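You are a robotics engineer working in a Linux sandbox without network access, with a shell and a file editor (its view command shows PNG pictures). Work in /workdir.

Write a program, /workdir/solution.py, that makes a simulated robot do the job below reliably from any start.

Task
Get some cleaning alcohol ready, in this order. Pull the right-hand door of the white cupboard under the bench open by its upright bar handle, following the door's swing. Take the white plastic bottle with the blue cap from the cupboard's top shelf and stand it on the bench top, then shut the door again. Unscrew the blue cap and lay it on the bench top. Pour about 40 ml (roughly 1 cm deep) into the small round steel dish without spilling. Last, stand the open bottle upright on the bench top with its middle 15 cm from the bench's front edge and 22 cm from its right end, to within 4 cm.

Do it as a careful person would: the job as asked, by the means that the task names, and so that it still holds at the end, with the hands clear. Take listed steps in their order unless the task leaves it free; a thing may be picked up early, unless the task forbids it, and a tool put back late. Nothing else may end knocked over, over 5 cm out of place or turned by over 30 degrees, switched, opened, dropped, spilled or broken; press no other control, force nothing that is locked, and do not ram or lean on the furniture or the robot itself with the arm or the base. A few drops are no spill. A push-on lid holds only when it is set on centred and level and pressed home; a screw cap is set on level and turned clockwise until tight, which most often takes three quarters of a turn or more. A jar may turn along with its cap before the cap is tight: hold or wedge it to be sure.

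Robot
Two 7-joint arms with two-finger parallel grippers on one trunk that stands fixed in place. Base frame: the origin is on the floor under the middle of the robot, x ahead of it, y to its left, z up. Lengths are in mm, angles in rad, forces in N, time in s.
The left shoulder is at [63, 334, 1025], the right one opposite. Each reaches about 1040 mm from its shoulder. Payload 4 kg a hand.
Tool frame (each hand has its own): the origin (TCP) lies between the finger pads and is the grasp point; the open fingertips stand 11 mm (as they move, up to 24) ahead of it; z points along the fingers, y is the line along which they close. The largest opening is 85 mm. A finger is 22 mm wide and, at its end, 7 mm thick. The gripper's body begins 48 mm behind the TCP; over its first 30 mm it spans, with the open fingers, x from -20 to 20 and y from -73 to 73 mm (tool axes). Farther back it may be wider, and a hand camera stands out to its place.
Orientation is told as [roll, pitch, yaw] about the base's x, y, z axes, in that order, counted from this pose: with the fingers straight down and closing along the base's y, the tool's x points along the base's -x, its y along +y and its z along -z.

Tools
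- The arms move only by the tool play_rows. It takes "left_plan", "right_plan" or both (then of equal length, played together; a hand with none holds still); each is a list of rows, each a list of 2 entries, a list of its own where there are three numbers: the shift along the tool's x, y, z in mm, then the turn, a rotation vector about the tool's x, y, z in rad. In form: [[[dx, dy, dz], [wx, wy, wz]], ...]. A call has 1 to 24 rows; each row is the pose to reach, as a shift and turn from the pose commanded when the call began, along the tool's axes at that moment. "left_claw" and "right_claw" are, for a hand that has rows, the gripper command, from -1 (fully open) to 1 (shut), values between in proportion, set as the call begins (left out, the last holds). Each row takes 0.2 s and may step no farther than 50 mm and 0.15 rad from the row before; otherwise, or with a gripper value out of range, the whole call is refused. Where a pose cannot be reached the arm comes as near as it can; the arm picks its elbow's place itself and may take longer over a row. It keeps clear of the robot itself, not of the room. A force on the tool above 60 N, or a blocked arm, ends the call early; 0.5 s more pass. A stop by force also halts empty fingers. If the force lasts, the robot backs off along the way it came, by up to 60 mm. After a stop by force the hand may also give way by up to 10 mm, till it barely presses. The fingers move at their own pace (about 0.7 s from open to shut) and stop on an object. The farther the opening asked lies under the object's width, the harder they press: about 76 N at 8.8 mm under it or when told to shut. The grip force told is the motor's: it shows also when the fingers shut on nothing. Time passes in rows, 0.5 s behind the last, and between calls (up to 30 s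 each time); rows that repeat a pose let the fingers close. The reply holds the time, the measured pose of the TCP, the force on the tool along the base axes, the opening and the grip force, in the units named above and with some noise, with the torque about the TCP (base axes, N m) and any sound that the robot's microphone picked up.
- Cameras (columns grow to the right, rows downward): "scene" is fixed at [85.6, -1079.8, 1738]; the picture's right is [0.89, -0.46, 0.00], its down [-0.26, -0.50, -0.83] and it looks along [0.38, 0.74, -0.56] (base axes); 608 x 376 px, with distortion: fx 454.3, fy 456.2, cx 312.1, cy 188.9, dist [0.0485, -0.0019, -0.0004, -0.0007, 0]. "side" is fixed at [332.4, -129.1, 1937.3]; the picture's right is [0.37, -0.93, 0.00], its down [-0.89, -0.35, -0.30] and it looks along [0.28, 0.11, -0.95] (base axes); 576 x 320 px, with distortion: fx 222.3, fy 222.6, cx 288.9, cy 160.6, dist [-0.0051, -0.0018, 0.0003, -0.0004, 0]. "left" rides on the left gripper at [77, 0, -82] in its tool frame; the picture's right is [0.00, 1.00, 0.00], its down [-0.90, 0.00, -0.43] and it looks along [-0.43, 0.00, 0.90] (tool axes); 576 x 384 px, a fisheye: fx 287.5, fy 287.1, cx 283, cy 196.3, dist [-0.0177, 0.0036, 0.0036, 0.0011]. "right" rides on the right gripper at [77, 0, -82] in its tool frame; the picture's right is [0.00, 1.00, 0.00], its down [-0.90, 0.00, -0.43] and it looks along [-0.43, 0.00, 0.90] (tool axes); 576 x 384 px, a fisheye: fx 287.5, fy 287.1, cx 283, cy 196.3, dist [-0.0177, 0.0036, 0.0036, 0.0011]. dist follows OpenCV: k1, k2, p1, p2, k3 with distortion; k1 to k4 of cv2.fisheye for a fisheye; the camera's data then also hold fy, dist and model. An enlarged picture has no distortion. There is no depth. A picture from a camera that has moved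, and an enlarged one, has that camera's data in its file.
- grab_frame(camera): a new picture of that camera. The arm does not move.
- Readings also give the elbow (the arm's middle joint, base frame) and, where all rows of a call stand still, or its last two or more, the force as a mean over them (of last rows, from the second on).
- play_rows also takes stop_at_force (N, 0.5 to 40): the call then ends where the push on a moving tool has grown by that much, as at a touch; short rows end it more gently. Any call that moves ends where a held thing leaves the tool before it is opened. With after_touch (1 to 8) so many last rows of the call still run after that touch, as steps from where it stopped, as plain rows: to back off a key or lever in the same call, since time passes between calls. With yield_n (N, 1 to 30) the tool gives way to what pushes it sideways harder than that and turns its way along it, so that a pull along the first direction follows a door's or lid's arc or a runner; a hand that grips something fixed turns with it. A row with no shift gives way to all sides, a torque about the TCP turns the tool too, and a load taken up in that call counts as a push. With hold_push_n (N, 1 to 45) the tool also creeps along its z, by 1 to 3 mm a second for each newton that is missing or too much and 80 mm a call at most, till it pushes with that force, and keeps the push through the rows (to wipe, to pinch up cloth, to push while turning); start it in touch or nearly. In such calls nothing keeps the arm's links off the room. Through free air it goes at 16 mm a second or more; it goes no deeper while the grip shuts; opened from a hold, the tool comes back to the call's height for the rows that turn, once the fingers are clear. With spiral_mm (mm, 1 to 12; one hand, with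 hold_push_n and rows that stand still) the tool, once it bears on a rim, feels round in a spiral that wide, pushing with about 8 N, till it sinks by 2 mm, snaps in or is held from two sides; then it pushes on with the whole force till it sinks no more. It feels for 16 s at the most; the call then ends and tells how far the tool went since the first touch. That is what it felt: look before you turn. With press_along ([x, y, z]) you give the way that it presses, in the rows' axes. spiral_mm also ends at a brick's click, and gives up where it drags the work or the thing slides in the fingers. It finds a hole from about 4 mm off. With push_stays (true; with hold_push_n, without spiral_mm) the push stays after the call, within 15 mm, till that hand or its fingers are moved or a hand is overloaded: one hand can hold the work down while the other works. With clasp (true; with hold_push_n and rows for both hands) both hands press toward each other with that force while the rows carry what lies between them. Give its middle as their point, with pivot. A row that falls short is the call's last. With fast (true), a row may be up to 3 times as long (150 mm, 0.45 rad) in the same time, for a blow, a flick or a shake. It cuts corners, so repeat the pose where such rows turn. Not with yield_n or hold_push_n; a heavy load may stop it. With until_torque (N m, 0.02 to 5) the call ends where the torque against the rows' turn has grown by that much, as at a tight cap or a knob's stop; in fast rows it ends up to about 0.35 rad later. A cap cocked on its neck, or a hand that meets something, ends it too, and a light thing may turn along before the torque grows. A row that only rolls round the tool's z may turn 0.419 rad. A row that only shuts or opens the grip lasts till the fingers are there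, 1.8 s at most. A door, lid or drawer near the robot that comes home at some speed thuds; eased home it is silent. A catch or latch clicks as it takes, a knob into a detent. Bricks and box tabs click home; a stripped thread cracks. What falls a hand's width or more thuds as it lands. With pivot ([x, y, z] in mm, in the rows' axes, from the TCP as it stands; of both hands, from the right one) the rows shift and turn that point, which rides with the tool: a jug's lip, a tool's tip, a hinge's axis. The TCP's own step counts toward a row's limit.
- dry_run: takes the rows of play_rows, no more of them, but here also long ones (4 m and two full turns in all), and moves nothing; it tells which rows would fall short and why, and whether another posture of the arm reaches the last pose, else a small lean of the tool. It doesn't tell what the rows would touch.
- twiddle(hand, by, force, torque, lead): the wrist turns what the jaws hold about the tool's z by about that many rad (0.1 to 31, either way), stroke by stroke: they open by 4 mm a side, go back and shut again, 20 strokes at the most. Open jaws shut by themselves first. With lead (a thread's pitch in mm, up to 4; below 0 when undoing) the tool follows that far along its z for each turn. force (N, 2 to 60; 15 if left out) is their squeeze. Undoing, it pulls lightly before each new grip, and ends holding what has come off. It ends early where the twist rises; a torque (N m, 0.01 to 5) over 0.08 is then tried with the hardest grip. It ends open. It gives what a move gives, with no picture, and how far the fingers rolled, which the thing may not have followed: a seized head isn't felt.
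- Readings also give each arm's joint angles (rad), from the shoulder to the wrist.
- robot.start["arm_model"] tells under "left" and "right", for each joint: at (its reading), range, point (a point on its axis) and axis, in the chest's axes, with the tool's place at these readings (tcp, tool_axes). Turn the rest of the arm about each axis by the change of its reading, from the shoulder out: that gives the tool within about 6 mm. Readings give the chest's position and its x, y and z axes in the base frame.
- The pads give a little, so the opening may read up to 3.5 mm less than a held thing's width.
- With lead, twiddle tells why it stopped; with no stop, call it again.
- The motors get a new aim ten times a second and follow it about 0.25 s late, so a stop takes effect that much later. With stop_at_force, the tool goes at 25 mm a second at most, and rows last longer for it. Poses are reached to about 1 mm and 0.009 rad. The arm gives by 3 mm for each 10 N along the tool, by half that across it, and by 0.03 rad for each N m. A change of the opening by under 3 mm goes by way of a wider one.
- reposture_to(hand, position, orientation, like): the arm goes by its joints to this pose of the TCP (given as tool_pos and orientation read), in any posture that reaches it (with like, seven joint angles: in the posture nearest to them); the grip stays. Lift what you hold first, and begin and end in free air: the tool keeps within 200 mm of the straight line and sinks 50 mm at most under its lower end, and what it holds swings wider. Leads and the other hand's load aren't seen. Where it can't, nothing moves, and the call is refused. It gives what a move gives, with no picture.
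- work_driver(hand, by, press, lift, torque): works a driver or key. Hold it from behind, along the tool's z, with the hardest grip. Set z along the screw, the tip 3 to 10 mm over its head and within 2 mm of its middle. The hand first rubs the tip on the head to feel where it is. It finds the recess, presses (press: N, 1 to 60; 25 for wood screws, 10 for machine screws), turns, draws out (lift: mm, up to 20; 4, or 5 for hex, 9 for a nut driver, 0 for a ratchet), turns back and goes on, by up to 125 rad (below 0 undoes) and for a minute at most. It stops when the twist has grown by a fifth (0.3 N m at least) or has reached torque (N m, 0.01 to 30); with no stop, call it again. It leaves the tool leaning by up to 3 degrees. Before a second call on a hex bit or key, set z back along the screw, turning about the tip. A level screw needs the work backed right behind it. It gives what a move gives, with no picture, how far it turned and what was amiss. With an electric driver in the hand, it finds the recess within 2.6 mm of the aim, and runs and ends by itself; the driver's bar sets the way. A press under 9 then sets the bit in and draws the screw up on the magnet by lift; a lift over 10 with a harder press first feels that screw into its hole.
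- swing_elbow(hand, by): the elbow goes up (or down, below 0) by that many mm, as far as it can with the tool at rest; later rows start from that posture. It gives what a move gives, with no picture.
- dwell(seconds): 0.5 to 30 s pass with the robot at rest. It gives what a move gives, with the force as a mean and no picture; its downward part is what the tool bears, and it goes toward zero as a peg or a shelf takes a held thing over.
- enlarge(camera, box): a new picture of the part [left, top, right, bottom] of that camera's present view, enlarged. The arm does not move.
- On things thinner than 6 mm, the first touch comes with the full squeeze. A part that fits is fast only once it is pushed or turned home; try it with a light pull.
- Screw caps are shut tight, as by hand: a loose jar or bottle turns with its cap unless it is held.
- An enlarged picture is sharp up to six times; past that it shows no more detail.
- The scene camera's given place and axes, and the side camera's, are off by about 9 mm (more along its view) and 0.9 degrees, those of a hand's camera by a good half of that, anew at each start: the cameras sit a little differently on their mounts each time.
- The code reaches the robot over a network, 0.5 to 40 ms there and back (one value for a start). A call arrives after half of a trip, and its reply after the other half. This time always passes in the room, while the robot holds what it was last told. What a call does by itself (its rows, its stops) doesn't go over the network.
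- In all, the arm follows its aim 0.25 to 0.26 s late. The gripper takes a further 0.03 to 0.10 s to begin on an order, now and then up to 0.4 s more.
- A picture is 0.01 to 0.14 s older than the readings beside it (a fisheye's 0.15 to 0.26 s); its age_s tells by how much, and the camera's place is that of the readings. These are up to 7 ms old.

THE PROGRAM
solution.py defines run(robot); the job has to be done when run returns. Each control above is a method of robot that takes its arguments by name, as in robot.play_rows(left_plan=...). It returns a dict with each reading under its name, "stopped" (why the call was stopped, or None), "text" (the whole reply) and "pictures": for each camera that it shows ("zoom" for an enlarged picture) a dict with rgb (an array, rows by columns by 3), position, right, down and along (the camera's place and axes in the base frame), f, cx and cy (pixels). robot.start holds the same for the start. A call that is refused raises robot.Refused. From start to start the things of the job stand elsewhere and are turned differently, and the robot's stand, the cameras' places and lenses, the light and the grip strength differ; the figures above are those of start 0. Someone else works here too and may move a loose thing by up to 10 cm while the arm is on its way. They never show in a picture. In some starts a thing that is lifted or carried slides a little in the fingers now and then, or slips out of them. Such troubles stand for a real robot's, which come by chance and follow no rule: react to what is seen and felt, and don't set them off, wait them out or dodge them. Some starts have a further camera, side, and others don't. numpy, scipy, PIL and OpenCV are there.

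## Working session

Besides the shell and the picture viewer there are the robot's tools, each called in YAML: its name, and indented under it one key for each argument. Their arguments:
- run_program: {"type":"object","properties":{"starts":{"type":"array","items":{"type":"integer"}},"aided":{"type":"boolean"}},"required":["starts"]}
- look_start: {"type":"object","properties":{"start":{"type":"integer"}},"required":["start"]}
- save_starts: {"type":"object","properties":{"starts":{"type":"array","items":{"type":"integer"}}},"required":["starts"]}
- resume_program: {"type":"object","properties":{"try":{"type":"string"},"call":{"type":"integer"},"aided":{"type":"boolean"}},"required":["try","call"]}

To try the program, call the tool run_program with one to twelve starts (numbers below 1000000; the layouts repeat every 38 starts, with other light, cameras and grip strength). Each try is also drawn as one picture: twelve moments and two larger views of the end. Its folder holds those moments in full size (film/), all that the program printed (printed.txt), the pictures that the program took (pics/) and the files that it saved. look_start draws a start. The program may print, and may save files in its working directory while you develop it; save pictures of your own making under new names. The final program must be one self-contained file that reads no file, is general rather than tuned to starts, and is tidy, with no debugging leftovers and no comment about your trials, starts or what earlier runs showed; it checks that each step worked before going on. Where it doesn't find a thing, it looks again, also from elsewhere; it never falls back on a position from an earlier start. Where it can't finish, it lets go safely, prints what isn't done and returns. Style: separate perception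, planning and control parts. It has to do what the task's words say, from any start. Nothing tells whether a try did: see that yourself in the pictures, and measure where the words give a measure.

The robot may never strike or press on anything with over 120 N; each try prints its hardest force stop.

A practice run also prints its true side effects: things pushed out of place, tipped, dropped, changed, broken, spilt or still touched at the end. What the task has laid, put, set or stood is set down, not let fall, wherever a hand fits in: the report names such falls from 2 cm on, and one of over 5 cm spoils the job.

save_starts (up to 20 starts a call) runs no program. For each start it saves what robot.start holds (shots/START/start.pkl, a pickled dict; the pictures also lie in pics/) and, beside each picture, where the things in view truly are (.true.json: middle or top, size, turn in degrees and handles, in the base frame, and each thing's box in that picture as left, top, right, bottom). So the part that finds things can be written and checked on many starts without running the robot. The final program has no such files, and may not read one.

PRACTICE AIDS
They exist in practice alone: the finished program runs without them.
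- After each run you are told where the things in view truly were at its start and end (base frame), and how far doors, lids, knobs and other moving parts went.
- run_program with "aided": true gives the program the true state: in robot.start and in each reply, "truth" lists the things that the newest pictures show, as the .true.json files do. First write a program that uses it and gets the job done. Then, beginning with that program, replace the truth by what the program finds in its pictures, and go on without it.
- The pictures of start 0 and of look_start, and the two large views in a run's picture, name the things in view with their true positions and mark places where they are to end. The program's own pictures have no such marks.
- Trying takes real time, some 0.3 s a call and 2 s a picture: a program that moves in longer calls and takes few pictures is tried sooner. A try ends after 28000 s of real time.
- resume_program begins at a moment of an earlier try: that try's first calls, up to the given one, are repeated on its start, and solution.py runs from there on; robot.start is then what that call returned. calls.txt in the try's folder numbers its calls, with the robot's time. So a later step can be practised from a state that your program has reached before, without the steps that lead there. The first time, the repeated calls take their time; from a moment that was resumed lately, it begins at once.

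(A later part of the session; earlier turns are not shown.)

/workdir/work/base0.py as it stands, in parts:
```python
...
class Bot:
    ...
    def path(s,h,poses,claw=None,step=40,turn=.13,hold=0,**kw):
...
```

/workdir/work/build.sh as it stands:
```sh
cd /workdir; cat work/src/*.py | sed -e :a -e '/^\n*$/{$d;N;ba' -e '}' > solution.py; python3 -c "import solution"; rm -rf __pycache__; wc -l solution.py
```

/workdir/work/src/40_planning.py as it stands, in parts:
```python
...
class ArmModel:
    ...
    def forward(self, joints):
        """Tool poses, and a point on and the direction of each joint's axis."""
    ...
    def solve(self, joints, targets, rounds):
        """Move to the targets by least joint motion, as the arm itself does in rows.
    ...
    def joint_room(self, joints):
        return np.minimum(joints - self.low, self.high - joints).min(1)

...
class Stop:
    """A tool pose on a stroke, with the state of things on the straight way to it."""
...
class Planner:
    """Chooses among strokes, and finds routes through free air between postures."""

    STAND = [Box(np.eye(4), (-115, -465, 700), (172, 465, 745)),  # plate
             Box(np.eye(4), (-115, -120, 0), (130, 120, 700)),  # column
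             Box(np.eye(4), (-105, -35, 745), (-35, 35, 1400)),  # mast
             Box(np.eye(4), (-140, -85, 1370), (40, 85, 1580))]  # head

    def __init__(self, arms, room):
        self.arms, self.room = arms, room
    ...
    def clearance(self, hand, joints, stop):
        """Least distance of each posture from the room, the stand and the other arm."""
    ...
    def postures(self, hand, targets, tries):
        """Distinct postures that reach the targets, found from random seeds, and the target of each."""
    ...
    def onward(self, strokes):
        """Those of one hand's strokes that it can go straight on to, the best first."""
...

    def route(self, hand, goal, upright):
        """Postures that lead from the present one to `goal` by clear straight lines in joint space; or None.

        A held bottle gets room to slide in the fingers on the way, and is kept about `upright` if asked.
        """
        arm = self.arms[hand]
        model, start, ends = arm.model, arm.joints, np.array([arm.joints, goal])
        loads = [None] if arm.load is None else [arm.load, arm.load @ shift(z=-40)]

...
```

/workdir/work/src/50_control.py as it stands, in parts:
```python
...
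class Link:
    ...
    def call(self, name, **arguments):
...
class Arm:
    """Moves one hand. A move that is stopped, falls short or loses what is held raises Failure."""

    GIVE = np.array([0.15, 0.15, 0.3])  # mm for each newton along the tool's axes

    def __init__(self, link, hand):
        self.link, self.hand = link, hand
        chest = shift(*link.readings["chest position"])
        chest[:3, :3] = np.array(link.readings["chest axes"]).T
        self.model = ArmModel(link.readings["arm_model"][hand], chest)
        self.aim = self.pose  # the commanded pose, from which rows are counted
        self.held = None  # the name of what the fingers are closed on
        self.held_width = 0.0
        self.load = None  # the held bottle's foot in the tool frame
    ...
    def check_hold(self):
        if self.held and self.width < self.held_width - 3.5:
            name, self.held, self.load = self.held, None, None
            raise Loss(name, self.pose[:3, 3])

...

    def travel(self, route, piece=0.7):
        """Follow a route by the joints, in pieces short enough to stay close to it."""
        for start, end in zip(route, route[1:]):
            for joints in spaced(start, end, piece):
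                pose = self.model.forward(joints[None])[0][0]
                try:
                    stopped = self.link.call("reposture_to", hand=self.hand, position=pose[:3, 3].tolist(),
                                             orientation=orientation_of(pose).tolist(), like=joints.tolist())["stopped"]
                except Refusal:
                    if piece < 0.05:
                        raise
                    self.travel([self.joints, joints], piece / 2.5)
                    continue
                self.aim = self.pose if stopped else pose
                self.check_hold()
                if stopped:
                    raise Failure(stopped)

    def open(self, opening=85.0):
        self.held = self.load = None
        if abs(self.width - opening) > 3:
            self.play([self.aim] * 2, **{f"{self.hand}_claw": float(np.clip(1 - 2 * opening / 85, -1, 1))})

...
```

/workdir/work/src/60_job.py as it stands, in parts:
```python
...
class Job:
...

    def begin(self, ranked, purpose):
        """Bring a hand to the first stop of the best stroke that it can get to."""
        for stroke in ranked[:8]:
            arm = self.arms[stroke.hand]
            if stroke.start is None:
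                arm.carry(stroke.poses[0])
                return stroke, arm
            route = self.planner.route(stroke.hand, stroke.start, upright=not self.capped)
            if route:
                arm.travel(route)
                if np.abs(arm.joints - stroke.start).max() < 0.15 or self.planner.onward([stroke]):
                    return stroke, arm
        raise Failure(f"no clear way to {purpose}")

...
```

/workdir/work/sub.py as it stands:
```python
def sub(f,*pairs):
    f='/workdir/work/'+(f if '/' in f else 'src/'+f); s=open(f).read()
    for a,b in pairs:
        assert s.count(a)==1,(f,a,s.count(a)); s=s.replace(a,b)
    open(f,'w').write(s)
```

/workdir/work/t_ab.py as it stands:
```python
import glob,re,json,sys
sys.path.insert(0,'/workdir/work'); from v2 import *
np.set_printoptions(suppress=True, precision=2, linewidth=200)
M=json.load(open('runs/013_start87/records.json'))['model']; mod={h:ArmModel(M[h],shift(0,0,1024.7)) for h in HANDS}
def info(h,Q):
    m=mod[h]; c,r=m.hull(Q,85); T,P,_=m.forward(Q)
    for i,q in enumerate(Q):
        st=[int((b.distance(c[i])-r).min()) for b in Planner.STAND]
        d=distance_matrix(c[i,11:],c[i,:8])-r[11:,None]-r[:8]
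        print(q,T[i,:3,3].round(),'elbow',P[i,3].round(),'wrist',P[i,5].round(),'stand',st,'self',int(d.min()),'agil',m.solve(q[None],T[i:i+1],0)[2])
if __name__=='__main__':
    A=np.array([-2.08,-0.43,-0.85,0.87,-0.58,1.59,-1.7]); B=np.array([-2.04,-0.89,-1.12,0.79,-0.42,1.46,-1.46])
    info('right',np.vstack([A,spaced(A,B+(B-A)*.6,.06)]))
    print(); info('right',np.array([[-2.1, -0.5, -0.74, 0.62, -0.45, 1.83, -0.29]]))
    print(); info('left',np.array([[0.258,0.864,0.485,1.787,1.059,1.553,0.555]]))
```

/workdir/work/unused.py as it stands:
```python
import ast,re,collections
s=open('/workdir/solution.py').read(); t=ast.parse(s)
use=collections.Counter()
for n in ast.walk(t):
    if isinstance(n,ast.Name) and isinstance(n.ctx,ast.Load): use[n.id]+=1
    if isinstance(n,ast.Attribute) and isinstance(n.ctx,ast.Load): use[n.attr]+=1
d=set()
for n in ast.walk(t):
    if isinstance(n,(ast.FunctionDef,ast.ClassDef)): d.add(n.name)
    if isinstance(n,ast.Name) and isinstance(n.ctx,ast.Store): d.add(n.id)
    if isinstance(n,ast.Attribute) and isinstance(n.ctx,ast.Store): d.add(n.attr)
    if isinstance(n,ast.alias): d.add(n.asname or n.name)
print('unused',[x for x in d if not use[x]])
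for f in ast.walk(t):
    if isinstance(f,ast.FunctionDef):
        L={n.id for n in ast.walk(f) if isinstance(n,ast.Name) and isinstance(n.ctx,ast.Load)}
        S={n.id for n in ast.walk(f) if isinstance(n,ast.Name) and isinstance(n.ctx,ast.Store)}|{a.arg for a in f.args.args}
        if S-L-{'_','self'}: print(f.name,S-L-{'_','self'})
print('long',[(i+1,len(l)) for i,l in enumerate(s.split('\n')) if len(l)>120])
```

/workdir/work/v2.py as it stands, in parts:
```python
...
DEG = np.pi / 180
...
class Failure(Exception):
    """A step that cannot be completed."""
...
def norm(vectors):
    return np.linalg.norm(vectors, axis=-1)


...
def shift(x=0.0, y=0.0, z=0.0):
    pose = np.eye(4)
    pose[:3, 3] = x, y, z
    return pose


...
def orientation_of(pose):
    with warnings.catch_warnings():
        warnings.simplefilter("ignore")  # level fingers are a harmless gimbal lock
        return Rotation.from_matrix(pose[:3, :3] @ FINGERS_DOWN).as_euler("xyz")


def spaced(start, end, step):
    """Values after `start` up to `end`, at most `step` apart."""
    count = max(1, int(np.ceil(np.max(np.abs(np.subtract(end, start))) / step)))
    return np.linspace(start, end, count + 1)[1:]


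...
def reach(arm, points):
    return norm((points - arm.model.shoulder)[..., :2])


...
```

```bash
cd /workdir; cp work/v2.py solution.py; python3 - <<'E'
import sys; sys.path.insert(0,'work')
from t_ab import *
info('right',np.linspace([-2.13,-0.87,-1.12,0.96,-1.13,1.5,-0.76],[-1.82,-1.26,-1.8,0.5,0.06,1.08,-1.28],3))
info('left',np.linspace([0.94,0.92,1.61,0.86,-0.39,1.27,-0.69],[1.36,1.19,1.25,0.74,0.2,0.91,-1.33],3))
info('right',np.array([[1.75,-0.55,-0.43,2.34,-1.19,-1.57,0.51],[1.67,-1.09,-0.87,2.35,-0.88,-1.6,0.56],[1.98,-1.43,-1.31,2.37,-0.48,-1.8,0.85],[2.27,-0.8,-0.87,2.21,-0.42,-1.67,1.16]]))
E
sed -n 1,119p work/src/10_geometry.py | grep -n "def \|class " ; grep -A8 "^def spaced\|^def between" work/src/10_geometry.py; cat work/sim.py; cat work/simall.sh; grep -A8 "^def parking_strokes" work/src/45_strokes.py; grep -B3 -A14 "^   #147 " runs/013_start46/log.txt | sed 's/F\[.*q\[/q[/' | cut -c1-140
```

```text
[-2.13 -0.87 -1.12  0.96 -1.13  1.5  -0.76] [ 668. -171. 1267.] elbow [ 225.  -50. 1292.] wrist [ 461. -115. 1489.] stand [276, 344, 164, 112] self 86 agil [0.28]
[-1.98 -1.06 -1.46  0.73 -0.53  1.29 -1.02] [ 694.  -20. 1192.] elbow [ 196.   16. 1223.] wrist [ 466.  114. 1351.] stand [259, 323, 129, 126] self 99 agil [0.22]
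[-1.82 -1.26 -1.8   0.5   0.06  1.08 -1.28] [ 654.  233. 1141.] elbow [ 147.   63. 1148.] wrist [ 355.  294. 1193.] stand [240, 302, 89, 158] self 110 agil [0.17]
[ 0.94  0.92  1.61  0.86 -0.39  1.27 -0.69] [ 728.  267. 1230.] elbow [ 269.   64. 1275.] wrist [ 557.   74. 1401.] stand [272, 343, 195, 160] self 100 agil [0.24]
[ 1.15  1.05  1.43  0.8  -0.09  1.09 -1.01] [ 750.   60. 1196.] elbow [ 221.   -3. 1227.] wrist [ 509. -103. 1302.] stand [260, 326, 151, 142] self 110 agil [0.23]
[ 1.36  1.19  1.25  0.74  0.2   0.91 -1.33] [ 695. -183. 1139.] elbow [ 152.  -52. 1175.] wrist [ 397. -248. 1194.] stand [247, 310, 98, 136] self 119 agil [0.21]
[ 1.75 -0.55 -0.43  2.34 -1.19 -1.57  0.51] [ 158. -123. 1473.] elbow [ 105. -548. 1382.] wrist [ -44. -283. 1302.] stand [299, 420, 132, 40] self 57 agil [0.34]
[ 1.67 -1.09 -0.87  2.35 -0.88 -1.6   0.56] [ -42. -462. 1541.] elbow [ 105. -703. 1215.] wrist [ -95. -461. 1236.] stand [257, 409, 333, 303] self 55 agil [0.35]
[ 1.98 -1.43 -1.31  2.37 -0.48 -1.8   0.85] [ -62. -817. 1298.] elbow [ 235. -709. 1078.] wrist [ -52. -583. 1096.] stand [222, 384, 343, 408] self 43 agil [0.37]
[ 2.27 -0.8  -0.87  2.21 -0.42 -1.67  1.16] [ -39. -551. 1602.] elbow [ 262. -559. 1314.] wrist [ -46. -499. 1297.] stand [282, 407, 309, 341] self 58 agil [0.35]
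27:class Failure(Exception):
31:def other(hand):
35:def norm(vectors):
39:def unit(vectors):
43:def shift(x=0.0, y=0.0, z=0.0):
49:def turn(x=0.0, y=0.0, z=0.0):
56:def leaning(heading, angle):
61:def heading_of(vector):
65:def invert(pose):
69:def apply(pose, points):
73:def rotation_vector(matrices):
77:def gap(first, second):
83:def between(first, second, step, angle_step):
96:def pointing(position, heading, dip, roll=0.0):
102:def pose_from_reading(position, orientation):
108:def orientation_of(pose):
114:def spaced(start, end, step):
def between(first, second, step, angle_step):
    """Evenly spaced poses after `first` up to `second`; both may be stacks of poses."""
    distance, angle = gap(first, second)
    count = max(1, int(np.ceil(max(np.max(distance) / step, np.max(angle) / angle_step))))
    swing = rotation_vector(first[..., :3, :3].swapaxes(-1, -2) @ second[..., :3, :3])
    poses = []
    for share in np.arange(1, count + 1) / count:
        pose = first + share * (second - first)
        pose[..., :3, :3] = first[..., :3, :3] @ Rotation.from_rotvec(share * swing).as_matrix()
--
def spaced(start, end, step):
    """Values after `start` up to `end`, at most `step` apart."""
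    count = max(1, int(np.ceil(np.max(np.abs(np.subtract(end, start))) / step)))
    return np.linspace(start, end, count + 1)[1:]


# offline kinematic stand-in for planning tests: python3 work/sim.py seed layouts...
import os; os.environ['OMP_NUM_THREADS']=os.environ['OPENBLAS_NUM_THREADS']='1'
exec(open('/workdir/work/fake.py').read())
np.set_printoptions(suppress=True,precision=2,linewidth=200)
class Fake:
    class Refused(Exception): pass
    def __init__(s,i,rng,move):
        s.start,T=L[i]; s.B=true_bench(T); s.a={h:FA(s.start,h) for h in HANDS}; s.t=0; s.rng=rng; s.move=move
        s.aim={h:a.model.forward(a.joints[None])[0][0] for h,a in s.a.items()}
        s.dish=np.r_[T['steel dish']['centre'][:2],940.]
        s.uv=(rng.uniform(110,335),rng.uniform(110,300)) if move else (rng.uniform(140,270),rng.uniform(200,270))
        s.bottle=shift(*apply(s.B,(*s.uv,537))); s.att=None; s.most=0; s.cap=None
    def shove(s,p,keep,far):
        for _ in range(99):
            q=p+turn(z=s.rng.uniform(0,7))[:3,0]*s.rng.uniform(40,100); u,v,_=apply(invert(s.B),q)
            if 42<u<250 and v>45 and norm(q-keep)>far: return q
        return p
    def out(s,**k):
        r=dict(stopped=None,text='click',t=s.t)
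        if s.att: s.bottle=s.aim[s.att[0]]@s.att[1]
        for h,a in s.a.items():
            P=s.aim[h]; r.update({h+'_tool_pos':P[:3,3],h+'_orientation':orientation_of(P),h+'_width':a.width,h+'_joint angles':a.joints,h+'_mean force':[0,0,0],h+'_grip_force':50})
        if s.att:
            if s.cap is not None: s.most=max(s.most,np.arccos(min(1,s.bottle[2,2]))/DEG)
            r[s.att[0]+'_mean force']=[0,0,-1.5+max(0,s.most-78.5)*.07]
        return {**r,**k}
    def go(s,h,P):
        a=s.a[h]; q,ok,_=a.model.solve(a.joints[None],P[None],6); a.joints=q[0]; s.aim[h]=P
        if not ok[0] or a.model.joint_room(q)[0]<0: LOG.append('!!UNREACH')
    def play_rows(s,stop_at_force=None,**k):
        h='left' if 'left_plan' in k else 'right'; A=s.aim[h]; s.t+=.5
        for d,w in k[h+'_plan']:
            s.go(h,A@shift(*d)@turn(*w)); s.t+=.2; s.out()
            if stop_at_force and ((s.att and s.att[0]==h and s.bottle[2,3]<940) or (s.a[h].width==30 and s.aim[h][2,3]<965)): return s.out(stopped='touch')
        if h+'_claw' in k:
            w=(1-k[h+'_claw'])*42.5
            for t in (12,30,52):
                if abs(w-(t-7))<.5 and (t<52 or norm(s.aim[h][:3,3]-s.bottle[:3,3])<80): w=t
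            s.a[h].width=w
            if w==52: s.att=(h,invert(s.aim[h])@s.bottle)
            elif s.att and s.att[0]==h: s.att=None; s.bottle[2,3]=940
            elif w==55: s.cap=np.r_[apply(s.aim[h],(0,0,24))[:2],940]
        return s.out()
    def reposture_to(s,hand,like,**k):
        a=s.a[hand]; s.t+=.7+np.abs(a.joints-like).max()/.7; a.joints=np.array(like); s.aim[hand]=a.model.forward(a.joints[None])[0][0]; return s.out()
    def dwell(s,seconds): s.t+=seconds; return s.out()
    def twiddle(s,hand,**k):
        for _ in range(8): s.go(hand,s.aim[hand]@turn(z=-.2))
        s.t+=47; return s.out(text='it has come off')
class V: stated=np.eye(4)
Eyes.look=lambda s,*c:V()
find_bench=lambda v:W.B; measure_bench=lambda v,b:W.B; find_mount=lambda *a:np.eye(4); shows_cap=lambda *a:False; find_white=lambda *a:0; shows_dish=lambda *a:True; find_dish=lambda *a,**k:W.dish; find_handle=lambda *a:np.zeros(3)
find_bare_spots=lambda v,B:lattice(B,np.arange(60,201,10.),np.arange(70,800,10.),940).reshape(-1,3)
find_standing_bottle=lambda *a:W.bottle[:3,3].copy(); find_held_bottle=lambda v,T,*a:invert(T)@W.bottle; find_cap=lambda *a:W.cap
_b=Job.begin; _r=0
def b(s,r,p):
    st,a=_b(s,r,p)
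    if 'clear' not in p and ('look' not in p or st.margin<.8): LOG.append(f'{p.split()[0][:2]}{p.split()[-1][0].upper()}'+('=' if st.start is None else ':')+f'{st.hand[0]}{st.margin:.1f}')
    return st,a
def r(s,q):
    a,st=_r(s,q); LOG.append(f'{q.__name__[:4]}:{st.margin:.1f}'); return a,st
Job.begin=b
if __name__=='__main__':
  seed=int(sys.argv[1])
  for i in (map(int,sys.argv[2:]) if sys.argv[2:] else stands()):
    W=Fake(i,np.random.default_rng(seed*100+i),seed>=10); LOG=[]; job=Job(W); t=time.time()
    for n,(name,step) in enumerate(job.steps()):
        if W.move and 'shut' in name:
            if W.rng.random()<.5: W.bottle[:3,3]=W.shove(W.bottle[:3,3],W.dish,85)
            else: W.dish=W.shove(W.dish,W.bottle[:3,3],85); job.room.places['dish']=W.dish
        for k in range(3):
            try: step(); break
            except Failure as f: LOG.append(f'!![{name}: {f}]')
        else: break
    print(i,np.round(W.uv),' '.join(LOG),f'sim {W.t:.0f} cpu {time.time()-t:.0f}',flush=True)
cd /workdir; S=$1
(timeout 560 python3 work/sim.py $S 8 27 2 12 10 26 3 > /tmp/a.txt 2>&1 & timeout 560 python3 work/sim.py $S 5 0 7 37 1 6 24 > /tmp/b.txt 2>&1; wait); cat /tmp/a.txt /tmp/b.txt | sed 's/reach-handle/H/g;s/take-bottle/T/g;s/reach-cap/C/g' | cut -c1-400
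def parking_strokes(hand):
    side = 1 if hand == "left" else -1
    return [Stroke(hand, [Stop(pointing((250, side * 620, 1280), side * heading, 80 * DEG, roll))])
            for heading, roll in product(degrees(30, 60, 90), degrees(0, 180))]


def backing_strokes(planner, hand):
    """Draw the empty hand straight back from whatever it is close to, the farther the better."""
    arm, passed = planner.arms[hand], ("handle", "top", *SIZES, *BESIDE_HAND)
   #144 t=251.5 [275] reposture_to R [134.6, -238.6, 1534.9] q[1.6, -0.84, -0.46, 2.35, -1.06, -1.41, 0.37] dq0.03 
   #145 t=252.4 [277] reposture_to R [122.2, -268.7, 1544.8] q[1.52, -0.93, -0.46, 2.35, -1.03, -1.33, 0.32] dq0.05 
   #146 t=253.4 [278] reposture_to R [105.1, -300.4, 1552.3] q[1.46, -1.02, -0.46, 2.35, -0.99, -1.25, 0.27] dq0.07 
   #147 t=255.3 [281] reposture_to R [41.1, -390.4, 1559.0] q[1.79, -0.95, -0.72, 2.35, -0.92, -1.67, 0.56] dq0.47 
DQ
   #148 t=256.6 [283] reposture_to R [-44.0, -462.8, 1540.0] q[1.67, -1.09, -0.87, 2.35, -0.88, -1.6, 0.56] dq0.52 
DQ
   #149 t=259.4 [287] reposture_to R [-60.7, -817.1, 1298.3] q[1.98, -1.43, -1.31, 2.37, -0.48, -1.8, 0.85] dq0.87 
DQ
   #150 t=262.5 [291] reposture_to R [-40.8, -552.3, 1600.4] q[2.27, -0.8, -0.87, 2.21, -0.42, -1.67, 1.16] dq1.21 
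DQ
   #151 t=267.0 [298] reposture_to R [116.3, -159.1, 1673.7] q[1.25, -0.73, -0.11, 2.07, -0.28, -0.84, -0.1] dq0.03 
   #152 t=270.2 [302] reposture_to R [380.6, 138.6, 1459.7] q[1.11, -0.06, 0.08, 1.92, -0.18, -0.62, -0.11] dq0.03 
   #153 t=272.7 [305] reposture_to R [619.3, 167.2, 1052.5] q[0.99, 0.59, 0.3, 1.75, -0.12, -0.39, -0.08] dq0.03 
   #154 t=274.2 [306] play_rows R [619.4, 167.7, 1051.5] q[0.99, 0.6, 0.3, 1.76, -0.12, -0.4, -0.09] 
   #155 t=275.2 [308] dwell {'seconds': 0.5}  left_mean force: [-0.04, -0.03, 0.06] | right_mean force: [-0.11, -0.21, -1.41]
   #156 t=275.2 [309] grab_frame {'camera': 'right'}  
SEE find_held_bottle [ -6.1   2.  -25.3   7.8] err [-0.8  0.6 -1.4] 0.43 8
```

```bash
cd /workdir; python3 - <<'E'
exec(open('/workdir/work/sub.py').read())
s=open('work/src/40_planning.py').read()
i=s.index('    def route(self, hand, goal, upright):')
s=s[:i].rstrip()+'''


class Route:
    """The way of one arm through free air, from its present posture to `goal`.

    A held bottle gets room to slide in the fingers on the way, and is kept about `upright` if asked.
    """

    STEP = 0.04  # rad between the postures that are checked

    def __init__(self, planner, hand, goal, upright):
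        self.planner, self.hand, self.arm = planner, hand, planner.arms[hand]
        self.loads = [None] if self.arm.load is None else [self.arm.load, self.arm.load @ shift(z=-40)]
        self.upright = upright and self.arm.load is not None
        self.ends = np.array([self.arm.joints, goal])
        self.room_at_ends = self.room(self.ends)

    def room(self, joints):
        stops = [Stop(self.arm.aim, self.arm.width, load) for load in self.loads]
        return np.min([self.planner.clearance(self.hand, joints, stop) for stop in stops], axis=0)

    def is_clear(self, joints, share=1.0):
        """Which postures have that share of the room that is wanted; less is wanted near a cramped end."""
        apart = np.abs(joints[:, None] - self.ends).max(2)
        wanted = np.minimum((self.room_at_ends - 3 + 40 * apart).min(1), 30)
        clear = self.room(joints) > np.minimum(wanted, share * wanted)
        if self.upright:
            clear &= (self.arm.model.forward(joints)[0] @ self.arm.load)[:, 2, 2] > np.cos(30 * DEG)
        return clear

    def grow(self, tree, towards):
        """Add a clear branch that heads for a posture; tells whether it gets there."""
        nearest = min(tree, key=lambda branch: norm(branch[-1] - towards))
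        steps = spaced(nearest[-1], towards, self.STEP)
        clear = int(np.cumprod(self.is_clear(steps)).sum())
        if clear:
            tree.append(nearest + [steps[clear - 1 if clear == len(steps) else clear // 2]])
        return clear == len(steps)

    def corners(self):
        """Postures with clear straight lines between them, found by growing a random tree from either end."""
        (start, goal), model, random = self.ends, self.arm.model, self.planner.random
        forth, back = [[start]], [[goal]]
        for attempt in range(300):
            first, second = (forth, back) if attempt % 2 else (back, forth)
            if self.grow(second, first[-1][-1]):
                return forth[-1] + back[-1][-2::-1]
            near = start + random.random() * (goal - start) + random.normal(0, 0.4 + attempt / 150, 7)
            self.grow(second, np.clip(near, model.low + 0.15, model.high - 0.15))
        return []

    def shortened(self, corners):
        """Closely spaced postures along those lines, with the corners cut where there is room."""
        rest = np.vstack([spaced(a, b, 0.2) for a, b in zip(corners, corners[1:])])
        path = [corners[0]]
        while len(rest):
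            lines = [spaced(path[-1], posture, self.STEP) for posture in rest]
            last = next((i for i in range(len(rest) - 1, 0, -1) if self.is_clear(lines[i]).all()), 0)
            path.extend(lines[last])
            rest = rest[last + 1:]
        return np.array(path)

    def leg_length(self, path):
        """For how many steps of a path the hand can be led while the elbow is left to itself."""
        model, joints = self.arm.model, path[:1]
        for done, planned in enumerate(path[1:]):
            joints, reached, _ = model.solve(joints, model.forward(planned[None])[0], 3)
            if not (reached[0] and model.joint_room(joints)[0] > 0.04 and np.abs(joints - planned).max() < 0.3
                    and self.is_clear(spaced(planned, joints[0], self.STEP), share=0.7).all()):
                return max(done, 1)
        return len(path) - 1

    def legs(self):
        """The way's postures, cut into legs after each of which the elbow must catch up; none if there is no way."""
        corners = self.corners()
        legs, path = [], self.shortened(corners) if corners else []
        while len(path) > 1:
            length = self.leg_length(path[:25])
            legs.append(path[1:length + 1])
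            path = path[length:]
        return legs


'''
s=s.replace('"""Chooses among strokes, and finds routes through free air between postures."""','"""Judges postures, and chooses among strokes."""')
open('work/src/40_planning.py','w').write(s)
s=open('work/src/50_control.py').read()
i=s.index('    def travel('); j=s.index('    def open(')
s=s[:i]+'''    def distance_from(self, posture):
        return np.abs(self.joints - posture).max()

    def take_posture(self, posture):
        """Bring the elbow round to a nearby posture, with the hand at rest."""
        stopped = self.link.call("reposture_to", hand=self.hand, position=self.aim[:3, 3].tolist(),
                                 orientation=orientation_of(self.aim).tolist(), like=posture.tolist())["stopped"]
        self.aim = self.pose if stopped else self.aim
        self.check_hold()
        if stopped:
            raise Failure(stopped)

    def travel(self, legs):
        """Follow the legs of a route for as long as the arm keeps to them; tells whether it got to the end.

        Rows lead the hand, since a reposture to another pose may take any way there, blind to the room.
        """
        for leg in legs:
            if self.distance_from(leg[0]) > self.ASTRAY / 2:
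                return False
            (self.carry if self.held == "bottle" else self.move)(*self.model.forward(leg)[0])
            if 0.05 < self.distance_from(leg[-1]) < self.ASTRAY:
                with suppress(Refusal):
                    self.take_posture(leg[-1])
        return True

'''+s[j:]
s=s.replace("# mm for each newton along the tool's axes\n","# mm for each newton along the tool's axes\n    ASTRAY = 0.7  # rad from the planned posture at which a route is given up\n")
open('work/src/50_control.py','w').write(s)
sub('60_job.py',('''            route = self.planner.route(stroke.hand, stroke.start, upright=not self.capped)
            if route:
                arm.travel(route)
                if np.abs(arm.joints - stroke.start).max() < 0.15 or self.planner.onward([stroke]):
                    return stroke, arm
''','''            if self.reach(arm, stroke.start) and (arm.distance_from(stroke.start) < 0.15 or self.planner.onward([stroke])):
                return stroke, arm
'''),('''    def begin(self, ranked, purpose):''','''    def reach(self, arm, posture):
        """Take an arm to a posture, by a new route if it leaves the first; tells whether it got there."""
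        for _ in range(3):
            legs = Route(self.planner, arm.hand, posture, upright=not self.capped).legs()
            if not legs or arm.travel(legs):
                return bool(legs)
        return False

    def begin(self, ranked, purpose):'''))
E
bash work/build.sh; python3 work/unused.py; head -5 work/fake.py; grep -n "route(" work/src/*.py
python3 - <<'E'
s=open('/workdir/work/sim.py').read()
s=s.replace("a=s.a[hand]; s.t+=.7+np.abs(a.joints-like).max()/.7;","a=s.a[hand]; s.n=getattr(s,'n',0)+1; s.t+=.7+np.abs(a.joints-like).max()*2.6;")
s=s.replace("f'sim {W.t:.0f} cpu","f'rep {W.n} sim {W.t:.0f} cpu")
s=s.replace("Job.begin=b\n","Job.begin=b\n_t=Arm.travel\ndef tr(s,l):\n    r=_t(s,l)\n    if not r: LOG.append('!!ASTRAY')\n    return r\nArm.travel=tr\n")
open('/workdir/work/sim.py','w').write(s)
E
bash work/simall.sh 1
```

```text
1780 solution.py
unused ['run', '_']
long [(1418, 123)]
import sys,glob,time; sys.path.insert(0,'/workdir/work')
for f in sorted(glob.glob('/workdir/work/src/*.py')): exec(compile(open(f).read(),f,'exec'))
import layouts
L=layouts.load()
class FA:
8 [251. 244.] reH:l0.9 reH:r0.6 taB:r1.0 leC=r1.0 seD:r1.0 reH:r0.9 reH:l0.4 taB:l0.6 hoR=l0.6 reC:r1.0 laD=r1.0 poP=l0.7 stP=l0.4 rep 55 sim 980 cpu 18
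27 [148. 215.] reH:l1.0 reH:r0.4 taB:r1.0 leC=r1.0 seD:r0.3 reH:r0.8 reH:l0.6 taB:r0.6 hoR=r1.0 reC:l1.0 laD=l1.0 poP=r0.9 stP=r0.6 rep 70 sim 982 cpu 19
2 [161. 241.] reH:l0.9 reH:r0.4 taB:r1.0 leC=r1.0 seD:r1.0 reH:r0.7 reH:l0.9 taB:r0.6 hoR=r1.0 reC:l1.0 laD=l1.0 poP=r0.0 stP=r0.1 rep 63 sim 1035 cpu 20
12 [155. 259.] reH:l0.9 reH:r0.6 taB:r0.8 leC=r1.0 seD:r0.9 reH:r0.9 reH:r0.6 taB:l0.6 hoR=l0.7 reC:r0.8 laD=r0.9 poP=l0.9 stP=l0.6 rep 57 sim 974 cpu 17
10 [261. 236.] reH:l1.0 reH:r0.5 taB:r1.0 leC=r1.0 seD:r1.0 reH:r0.9 reH:l0.9 taB:r0.6 hoR=r1.0 reC:l1.0 laD=l1.0 poP=r0.9 stP=r0.6 rep 59 sim 987 cpu 20
26 [141. 266.] reH:l0.9 reH:r0.6 taB:r0.6 leC=r1.0 seD:r1.0 reH:r0.9 reH:r0.6 taB:l0.7 hoR=l0.7 reC:r0.7 laD=r0.8 poP=l0.9 stP=l0.6 rep 92 sim 1116 cpu 23
3 [181. 216.] reH:l1.0 reH:r0.6 taB:r1.0 leC=r1.0 seD:r1.0 reH:r0.9 reH:l0.6 taB:r0.6 hoR=r0.6 reC:l1.0 laD=l0.8 poP=r0.9 stP=r0.6 rep 53 sim 974 cpu 19
5 [223. 269.] reH:l1.0 reH:r0.6 taB:r0.5 leC=r1.0 seD:r1.0 reH:r0.9 reH:l0.9 taB:r0.9 hoR=r1.0 reC:l1.0 laD=l1.0 poP=r0.8 stP=r0.6 rep 52 sim 980 cpu 18
0 [249. 242.] reH:l1.0 reH:r0.8 taB:r1.0 leC=r1.0 seD:r1.0 reH:r1.0 reH:r0.8 taB:l0.6 hoR=l1.0 reC:r1.0 laD=r1.0 poP=l0.9 stP=l0.6 rep 57 sim 970 cpu 18
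7 [224. 233.] reH:l1.0 reH:r0.6 taB:r1.0 leC=r1.0 seD:r1.0 reH:r1.0 reH:l1.0 taB:l0.6 hoR=l1.0 reC:r1.0 laD=r0.2 poP=l0.9 stP=l0.6 rep 52 sim 947 cpu 18
37 [252. 219.] reH:r1.0 reH:r1.0 !![stand the bottle on the bench: no clear way to take the bottle] !![stand the bottle on the bench: no clear way to take the bottle] taB:l1.0 leC=l1.0 seD:l1.0 reH:r0.9 reH:l1.0 taB:r0.6 hoR=r1.0 reC:l1.0 laD=l0.8 poP=r0.9 stP=r0.6 rep 85 sim 1173 cpu 29
1 [263. 225.] reH:l1.0 reH:r0.9 !![stand the bottle on the bench: no clear way to take the bottle] taB:r1.0 leC=r1.0 seD:r1.0 reH:r1.0 reH:l1.0 taB:r0.6 hoR=r1.0 reC:l1.0 laD=l1.0 poP=r0.9 stP=r0.6 rep 59 sim 1048 cpu 25
6 [268. 203.] reH:r1.0 reH:r1.0 taB:l1.0 leC=l1.0 seD:l1.0 reH:r0.9 reH:l1.0 taB:r0.6 hoR=r1.0 reC:l1.0 laD=l0.8 seD=r0.9 taB:l0.9 poP=l0.9 stP=l0.6 rep 52 sim 998 cpu 22
24 [242. 255.] reH:l1.0 reH:r0.4 taB:r0.9 leC=r1.0 seD:r0.9 reH:r0.9 reH:l0.9 taB:l0.6 hoR=l0.9 reC:r1.0 laD=r1.0 poP=l0.8 stP=l0.2 rep 64 sim 982 cpu 18
```

```bash
cd /workdir; cat work/src/45_strokes.py | sed -n 60,262p; for s in 139 146 148; do cat runs/015_start$s/printed.txt; done
```

```text
def door_strokes(room, end):
    """Close on the handle, carry it round the hinge to the angle `end`, and draw back."""
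    strokes = []
    angles = np.r_[room.door, spaced(room.door, end, 3 * DEG)]
    for hand, roll, dip, heading, drift in product(HANDS, degrees(0, 180), degrees(10, 30, 42, 52),
                                                   degrees(-30, -15, 0, 15, 30, 45), (0, -0.45, -0.8)):
        stops = [Stop(room.door_frame(angle) @ pointing(HANDLE, heading + drift * (angle - min(angles)), dip, roll)
                      @ shift(z=-HANDLE_GRASP), HANDLE_WIDTH, door=angle, ignore=("handle",)) for angle in angles]
        first, last = replace(stops[0], opening=40), replace(stops[-1], opening=35)
        strokes.append(Stroke(hand, [replace(first, pose=first.pose @ shift(z=-70)), first, *stops[1:],
                                     replace(last, pose=last.pose @ shift(z=-60))]))
    return strokes


def taking_strokes(planner):
    """Come up to the standing bottle by stages, close on it from the side and raise it a little."""
    foot, strokes = planner.room.places["bottle"], []
    heights, dips, rises = ((66,), degrees(10), (120, 0)) if on_bench(foot) else ((56, 68), degrees(12, 20, 28), (0,))
    for hand, height, dip, heading in product(HANDS, heights, dips, headings_about(planner)):
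        grasp = pointing(foot + height * UP, heading, dip) @ shift(z=-3)
        stages = [Stop(shift(z=rise) @ grasp @ shift(z=-75)) for rise in rises]
        stages += [Stop(grasp @ shift(z=-short), ignore=("bottle",)) for short in (35, 0)]
        raised = Stop(shift(z=15) @ grasp, 2 * BOTTLE_RADIUS, invert(grasp) @ shift(*foot),
                      ignore=("shelf", "stock", "top"))
        strokes.append(Stroke(hand, [*stages, raised], cost=0.5 * dip + height / 80))
    return planner.rank(strokes, tries=24)


def holding(arm, foot, heading, lean=np.eye(4), ignore=()):
    """The stop at which the held bottle has its foot there, the fingers pointing along `heading` before the lean."""
    tool = invert(arm.load)
    pose = shift(*foot) @ lean @ turn(z=heading - heading_of(tool[:3, 2])) @ tool
    return Stop(pose, 2 * BOTTLE_RADIUS, arm.load, ignore=ignore)


def righted(arm):
    """The held bottle upright at carrying height, above where the hand is now."""
    foot = (*arm.aim[:2, 3], BENCH_TOP + CARRY_HEIGHT)
    return holding(arm, foot, heading_of(arm.aim[:3, 2]), ignore=("top", "dish", "cap"))


def headings_about(planner):
    return heading_of(planner.room.bench[:3, 0]) + degrees(*range(-72, 73, 12))


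def leaving_strokes(planner, hand):
    """Bring the held bottle from the shelf to the cupboard's opening."""
    arm, bench = planner.arms[hand], planner.room.bench
    raised = Stop(shift(z=40) @ arm.aim, arm.width, arm.load, ignore=("shelf", "stock"))
    return planner.onward([
        Stroke(hand, [raised, holding(arm, apply(bench, (depth, across, 620)), heading_of(arm.aim[:3, 2]) + swerve)],
               cost=depth / 400)
        for depth, across, swerve in product((60, 110), (190, 235), degrees(0, -20, 20))])


def free_spots(room, thing, room_for_hand):
    """Points of the bench top where a thing may be set down, and how cramped each one is."""
    spots = room.bare
    cramped = np.maximum(120 - apply(invert(room.bench), spots)[:, :2].min(1), 0) / 130
    neighbours = {**room.places, "bottle": apply(room.bench, GOAL)} if thing == "cap" else room.places
    for name, place in neighbours.items():
        if name != thing:
            cramped += np.maximum(SIZES[name][0] + room_for_hand - norm(spots - place), 0) / 20
    return spots, cramped


def reach(arm, points):
    return norm((points - arm.model.shoulder)[..., :2])


def spread_out(spots, costs, count):
    """The cheapest spots that lie well apart, each with its cost."""
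    chosen = []
    for number in np.argsort(costs):
        if len(chosen) < count and all(norm(spots[number] - spot) > 55 for spot, _ in chosen):
            chosen.append((spots[number], costs[number]))
    return chosen


def working_spots(planner, holder):
    """Spots where one hand can hold the bottle from the side and the other come at it from above."""
    spots, cramped = free_spots(planner.room, "bottle", 95)
    from_side, from_above = (reach(planner.arms[hand], spots) for hand in (holder, other(holder)))
    strain = np.maximum(np.abs(from_side - 780) - 90, 0) + np.maximum(np.abs(from_above - 540) - 50, 0)
    return spread_out(spots, cramped + strain / 200, 3)


def nearby_spots(planner, hand):
    spots, cramped = free_spots(planner.room, "bottle", 70)
    return spread_out(spots, cramped + 1 + norm(spots - planner.arms[hand].aim[:3, 3]) / 200, 6)


def standing_strokes(planner, hand, spots):
    """Stand the held bottle on one of the spots and draw the open hand back."""
    arm, strokes = planner.arms[hand], []
    for (spot, cost), heading in product(spots, headings_about(planner)):
        down = holding(arm, spot, heading, ignore=("top",))
        strokes.append(Stroke(hand, [holding(arm, spot + CARRY_HEIGHT * UP, heading), down, Stop(down.pose),
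                                     Stop(down.pose @ shift(z=-75))], cost, details=(spot, heading)))
    return strokes


def going_on(planner, strokes):
    """Those strokes that the hand can go straight on to, keeping the bottle upright."""
    return planner.onward([replace(stroke, stops=[righted(planner.arms[stroke.hand]), *stroke.stops])
                           for stroke in strokes])


def withdrawing_strokes(planner, hand):
    """Take the held bottle off towards the bench's edge and its own arm's side, where it does not hide the dish."""
    arm, bench = planner.arms[hand], planner.room.bench
    along, side = apply(invert(bench), planner.room.places["dish"])[1], 1 if hand == "left" else -1
    return going_on(planner, [
        Stroke(hand, [holding(arm, apply(bench, (depth, along + side * aside, BENCH_TOP + CARRY_HEIGHT)), heading)],
               cost=(depth - aside) / 150)
        for depth, aside, heading in product((0, 70, 140), (0, 90, 180, 270), headings_about(planner))])


def resting_strokes(planner, hand):
    """Stand the held bottle where it can be taken again, if possible after a straight carry."""
    spots = [spot for holder in HANDS for spot in working_spots(planner, holder)]
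    straight = on_bench(planner.arms[hand].aim[:3, 3]) and going_on(
        planner, standing_strokes(planner, hand, spots + nearby_spots(planner, hand)))
    return straight or planner.rank(standing_strokes(planner, hand, spots), tries=12)


def placing_strokes(planner, hand):
    """Stand the held bottle on its goal, or as near to it as the dish allows."""
    offsets = [(0, 0)] + [22 * np.array([np.cos(angle), np.sin(angle)]) for angle in degrees(*range(0, 360, 60))]
    spots = [(apply(planner.room.bench @ shift(*offset), GOAL), norm(offset) / 40) for offset in offsets]
    return going_on(planner, standing_strokes(planner, hand, spots))


def offering_strokes(planner, hand):
    """Hold the bottle just off the bench, leaning towards the other arm as far as that needs."""
    arm, spots, strokes = planner.arms[hand], working_spots(planner, hand), []
    for (spot, cost), heading, tilt in product(spots, headings_about(planner), degrees(0, 8, 16, 24)):
        lean = leaning(heading_of(planner.arms[other(hand)].model.shoulder - spot), tilt)
        if reach(planner.arms[other(hand)], spot) < 610 + 480 * np.sin(tilt):
            offered = holding(arm, spot + (8 + BOTTLE_RADIUS * tilt) * UP, heading, lean, ignore=("top",))
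            strokes.append(Stroke(hand, [holding(arm, spot + CARRY_HEIGHT * UP, heading), offered], cost + 0.5 * tilt))
    return planner.with_sequel(going_on(planner, strokes), uncapping_strokes, tries=12)


def uncapping_strokes(planner, holder):
    """Close on the cap of the held bottle from above, with room to roll a quarter turn and to lift it off."""
    arm, strokes = planner.arms[holder], []
    for heading in heading_of(invert(arm.load)[:3, 2]) + degrees(90, -90):
        grasp = arm.aim @ arm.load @ pointing((0, 0, CAP_SEAT + CAP_GRASP), heading, 90 * DEG)
        rolled = grasp @ turn(z=-95 * DEG)
        poses = [grasp @ shift(z=-50), grasp, rolled, rolled @ shift(z=-50)]
        strokes.append(Stroke(other(holder), [Stop(pose, 55, ignore=BESIDE_HAND) for pose in poses]))
    return planner.rank(strokes)


def over_cap(arm, place, heading, tilt):
    """Tool pose that has a cap on the bench between its fingertips, leaning towards the shoulder."""
    lean = leaning(heading_of(arm.model.shoulder - place), tilt)
    return shift(*place + CAP_RADIUS * np.sin(tilt) * UP) @ lean @ pointing((0, 0, CAP_GRASP), heading, 90 * DEG)


def cap_strokes(planner, hands, spots):
    """Come down on one of the spots with or for the cap, and go up again."""
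    strokes = []
    for hand, (spot, cost), heading, tilt in product(hands, spots, degrees(*range(0, 360, 45)), degrees(0, 12, 24, 36)):
        down = over_cap(planner.arms[hand], spot, heading, tilt)
        stops = [Stop(down @ shift(z=-70), 55), Stop(down, 55, ignore=("top", "cap"))]
        strokes.append(Stroke(hand, stops, cost + 1.5 * tilt))
    return strokes


def laying_strokes(planner, hand):
    """Lay the cap down out of the way, if possible after a straight and level carry over the bench."""
    arm, holder = planner.arms[hand], planner.arms[other(hand)]
    spots, cramped = free_spots(planner.room, "cap", 110)
    cramped += np.maximum(130 - norm((spots - holder.aim[:3, 3])[:, :2]), 0) / 20
    strain = np.maximum(np.abs(reach(arm, spots) - 540) - 70, 0) / 90
    costs = cramped + strain ** 2 + norm(spots - arm.aim[:3, 3]) / 2000
    strokes = cap_strokes(planner, [hand], spread_out(spots, costs, 9))
    level = [Stop(shift(z=arm.aim[2, 3] - stroke.poses[0][2, 3]) @ stroke.poses[0], arm.width) for stroke in strokes]
    straight = [Stroke(hand, [first, *stroke.stops], stroke.cost - 0.5) for first, stroke in zip(level, strokes)]
    return best_first(planner.onward(straight) + planner.rank(strokes, tries=9))


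def tipped(arm, dish, heading, side, tilt):
    """The stop at which the bottle leans by `tilt` to one `side` of the fingers, its lip just over the dish."""
    lean = leaning(heading + side, tilt)
    ahead = turn(z=heading + side)[:3, 0]
    lip = apply(lean, NECK_RADIUS * ahead + BOTTLE_HEIGHT * UP)
    height = max(DISH_HEIGHT + 36, lip[2] + BOTTLE_RADIUS * np.sin(tilt) + 18 + 42 * np.cos(tilt))
    return holding(arm, dish - 8 * ahead + height * UP - lip, heading, lean)


def pouring_strokes(planner, hand):
    arm, dish = planner.arms[hand], planner.room.places["dish"]
    tilts = np.r_[0, TILT_DRY / 2, np.linspace(TILT_DRY, TILT_MOST, 6)]
    return going_on(planner, [
        Stroke(hand, [tipped(arm, dish, heading, side, tilt) for tilt in tilts],
               cost=0.4 * abs(abs(side) - 75 * DEG), details=(heading, side))
        for heading, side in product(headings_about(planner), degrees(45, -45, 58, -58, 72, -72))])


Trying again: the bottle has slipped out of the hand.
Done; about 40 ml were poured.
Trying again: the bottle has slipped out of the hand.
Trying again: the bottle has slipped out of the hand.
Trying again: the bottle has slipped out of the hand.
Done; about 38 ml were poured.
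Trying again: the cap has slipped out of the hand.
Done; about 38 ml were poured.
```

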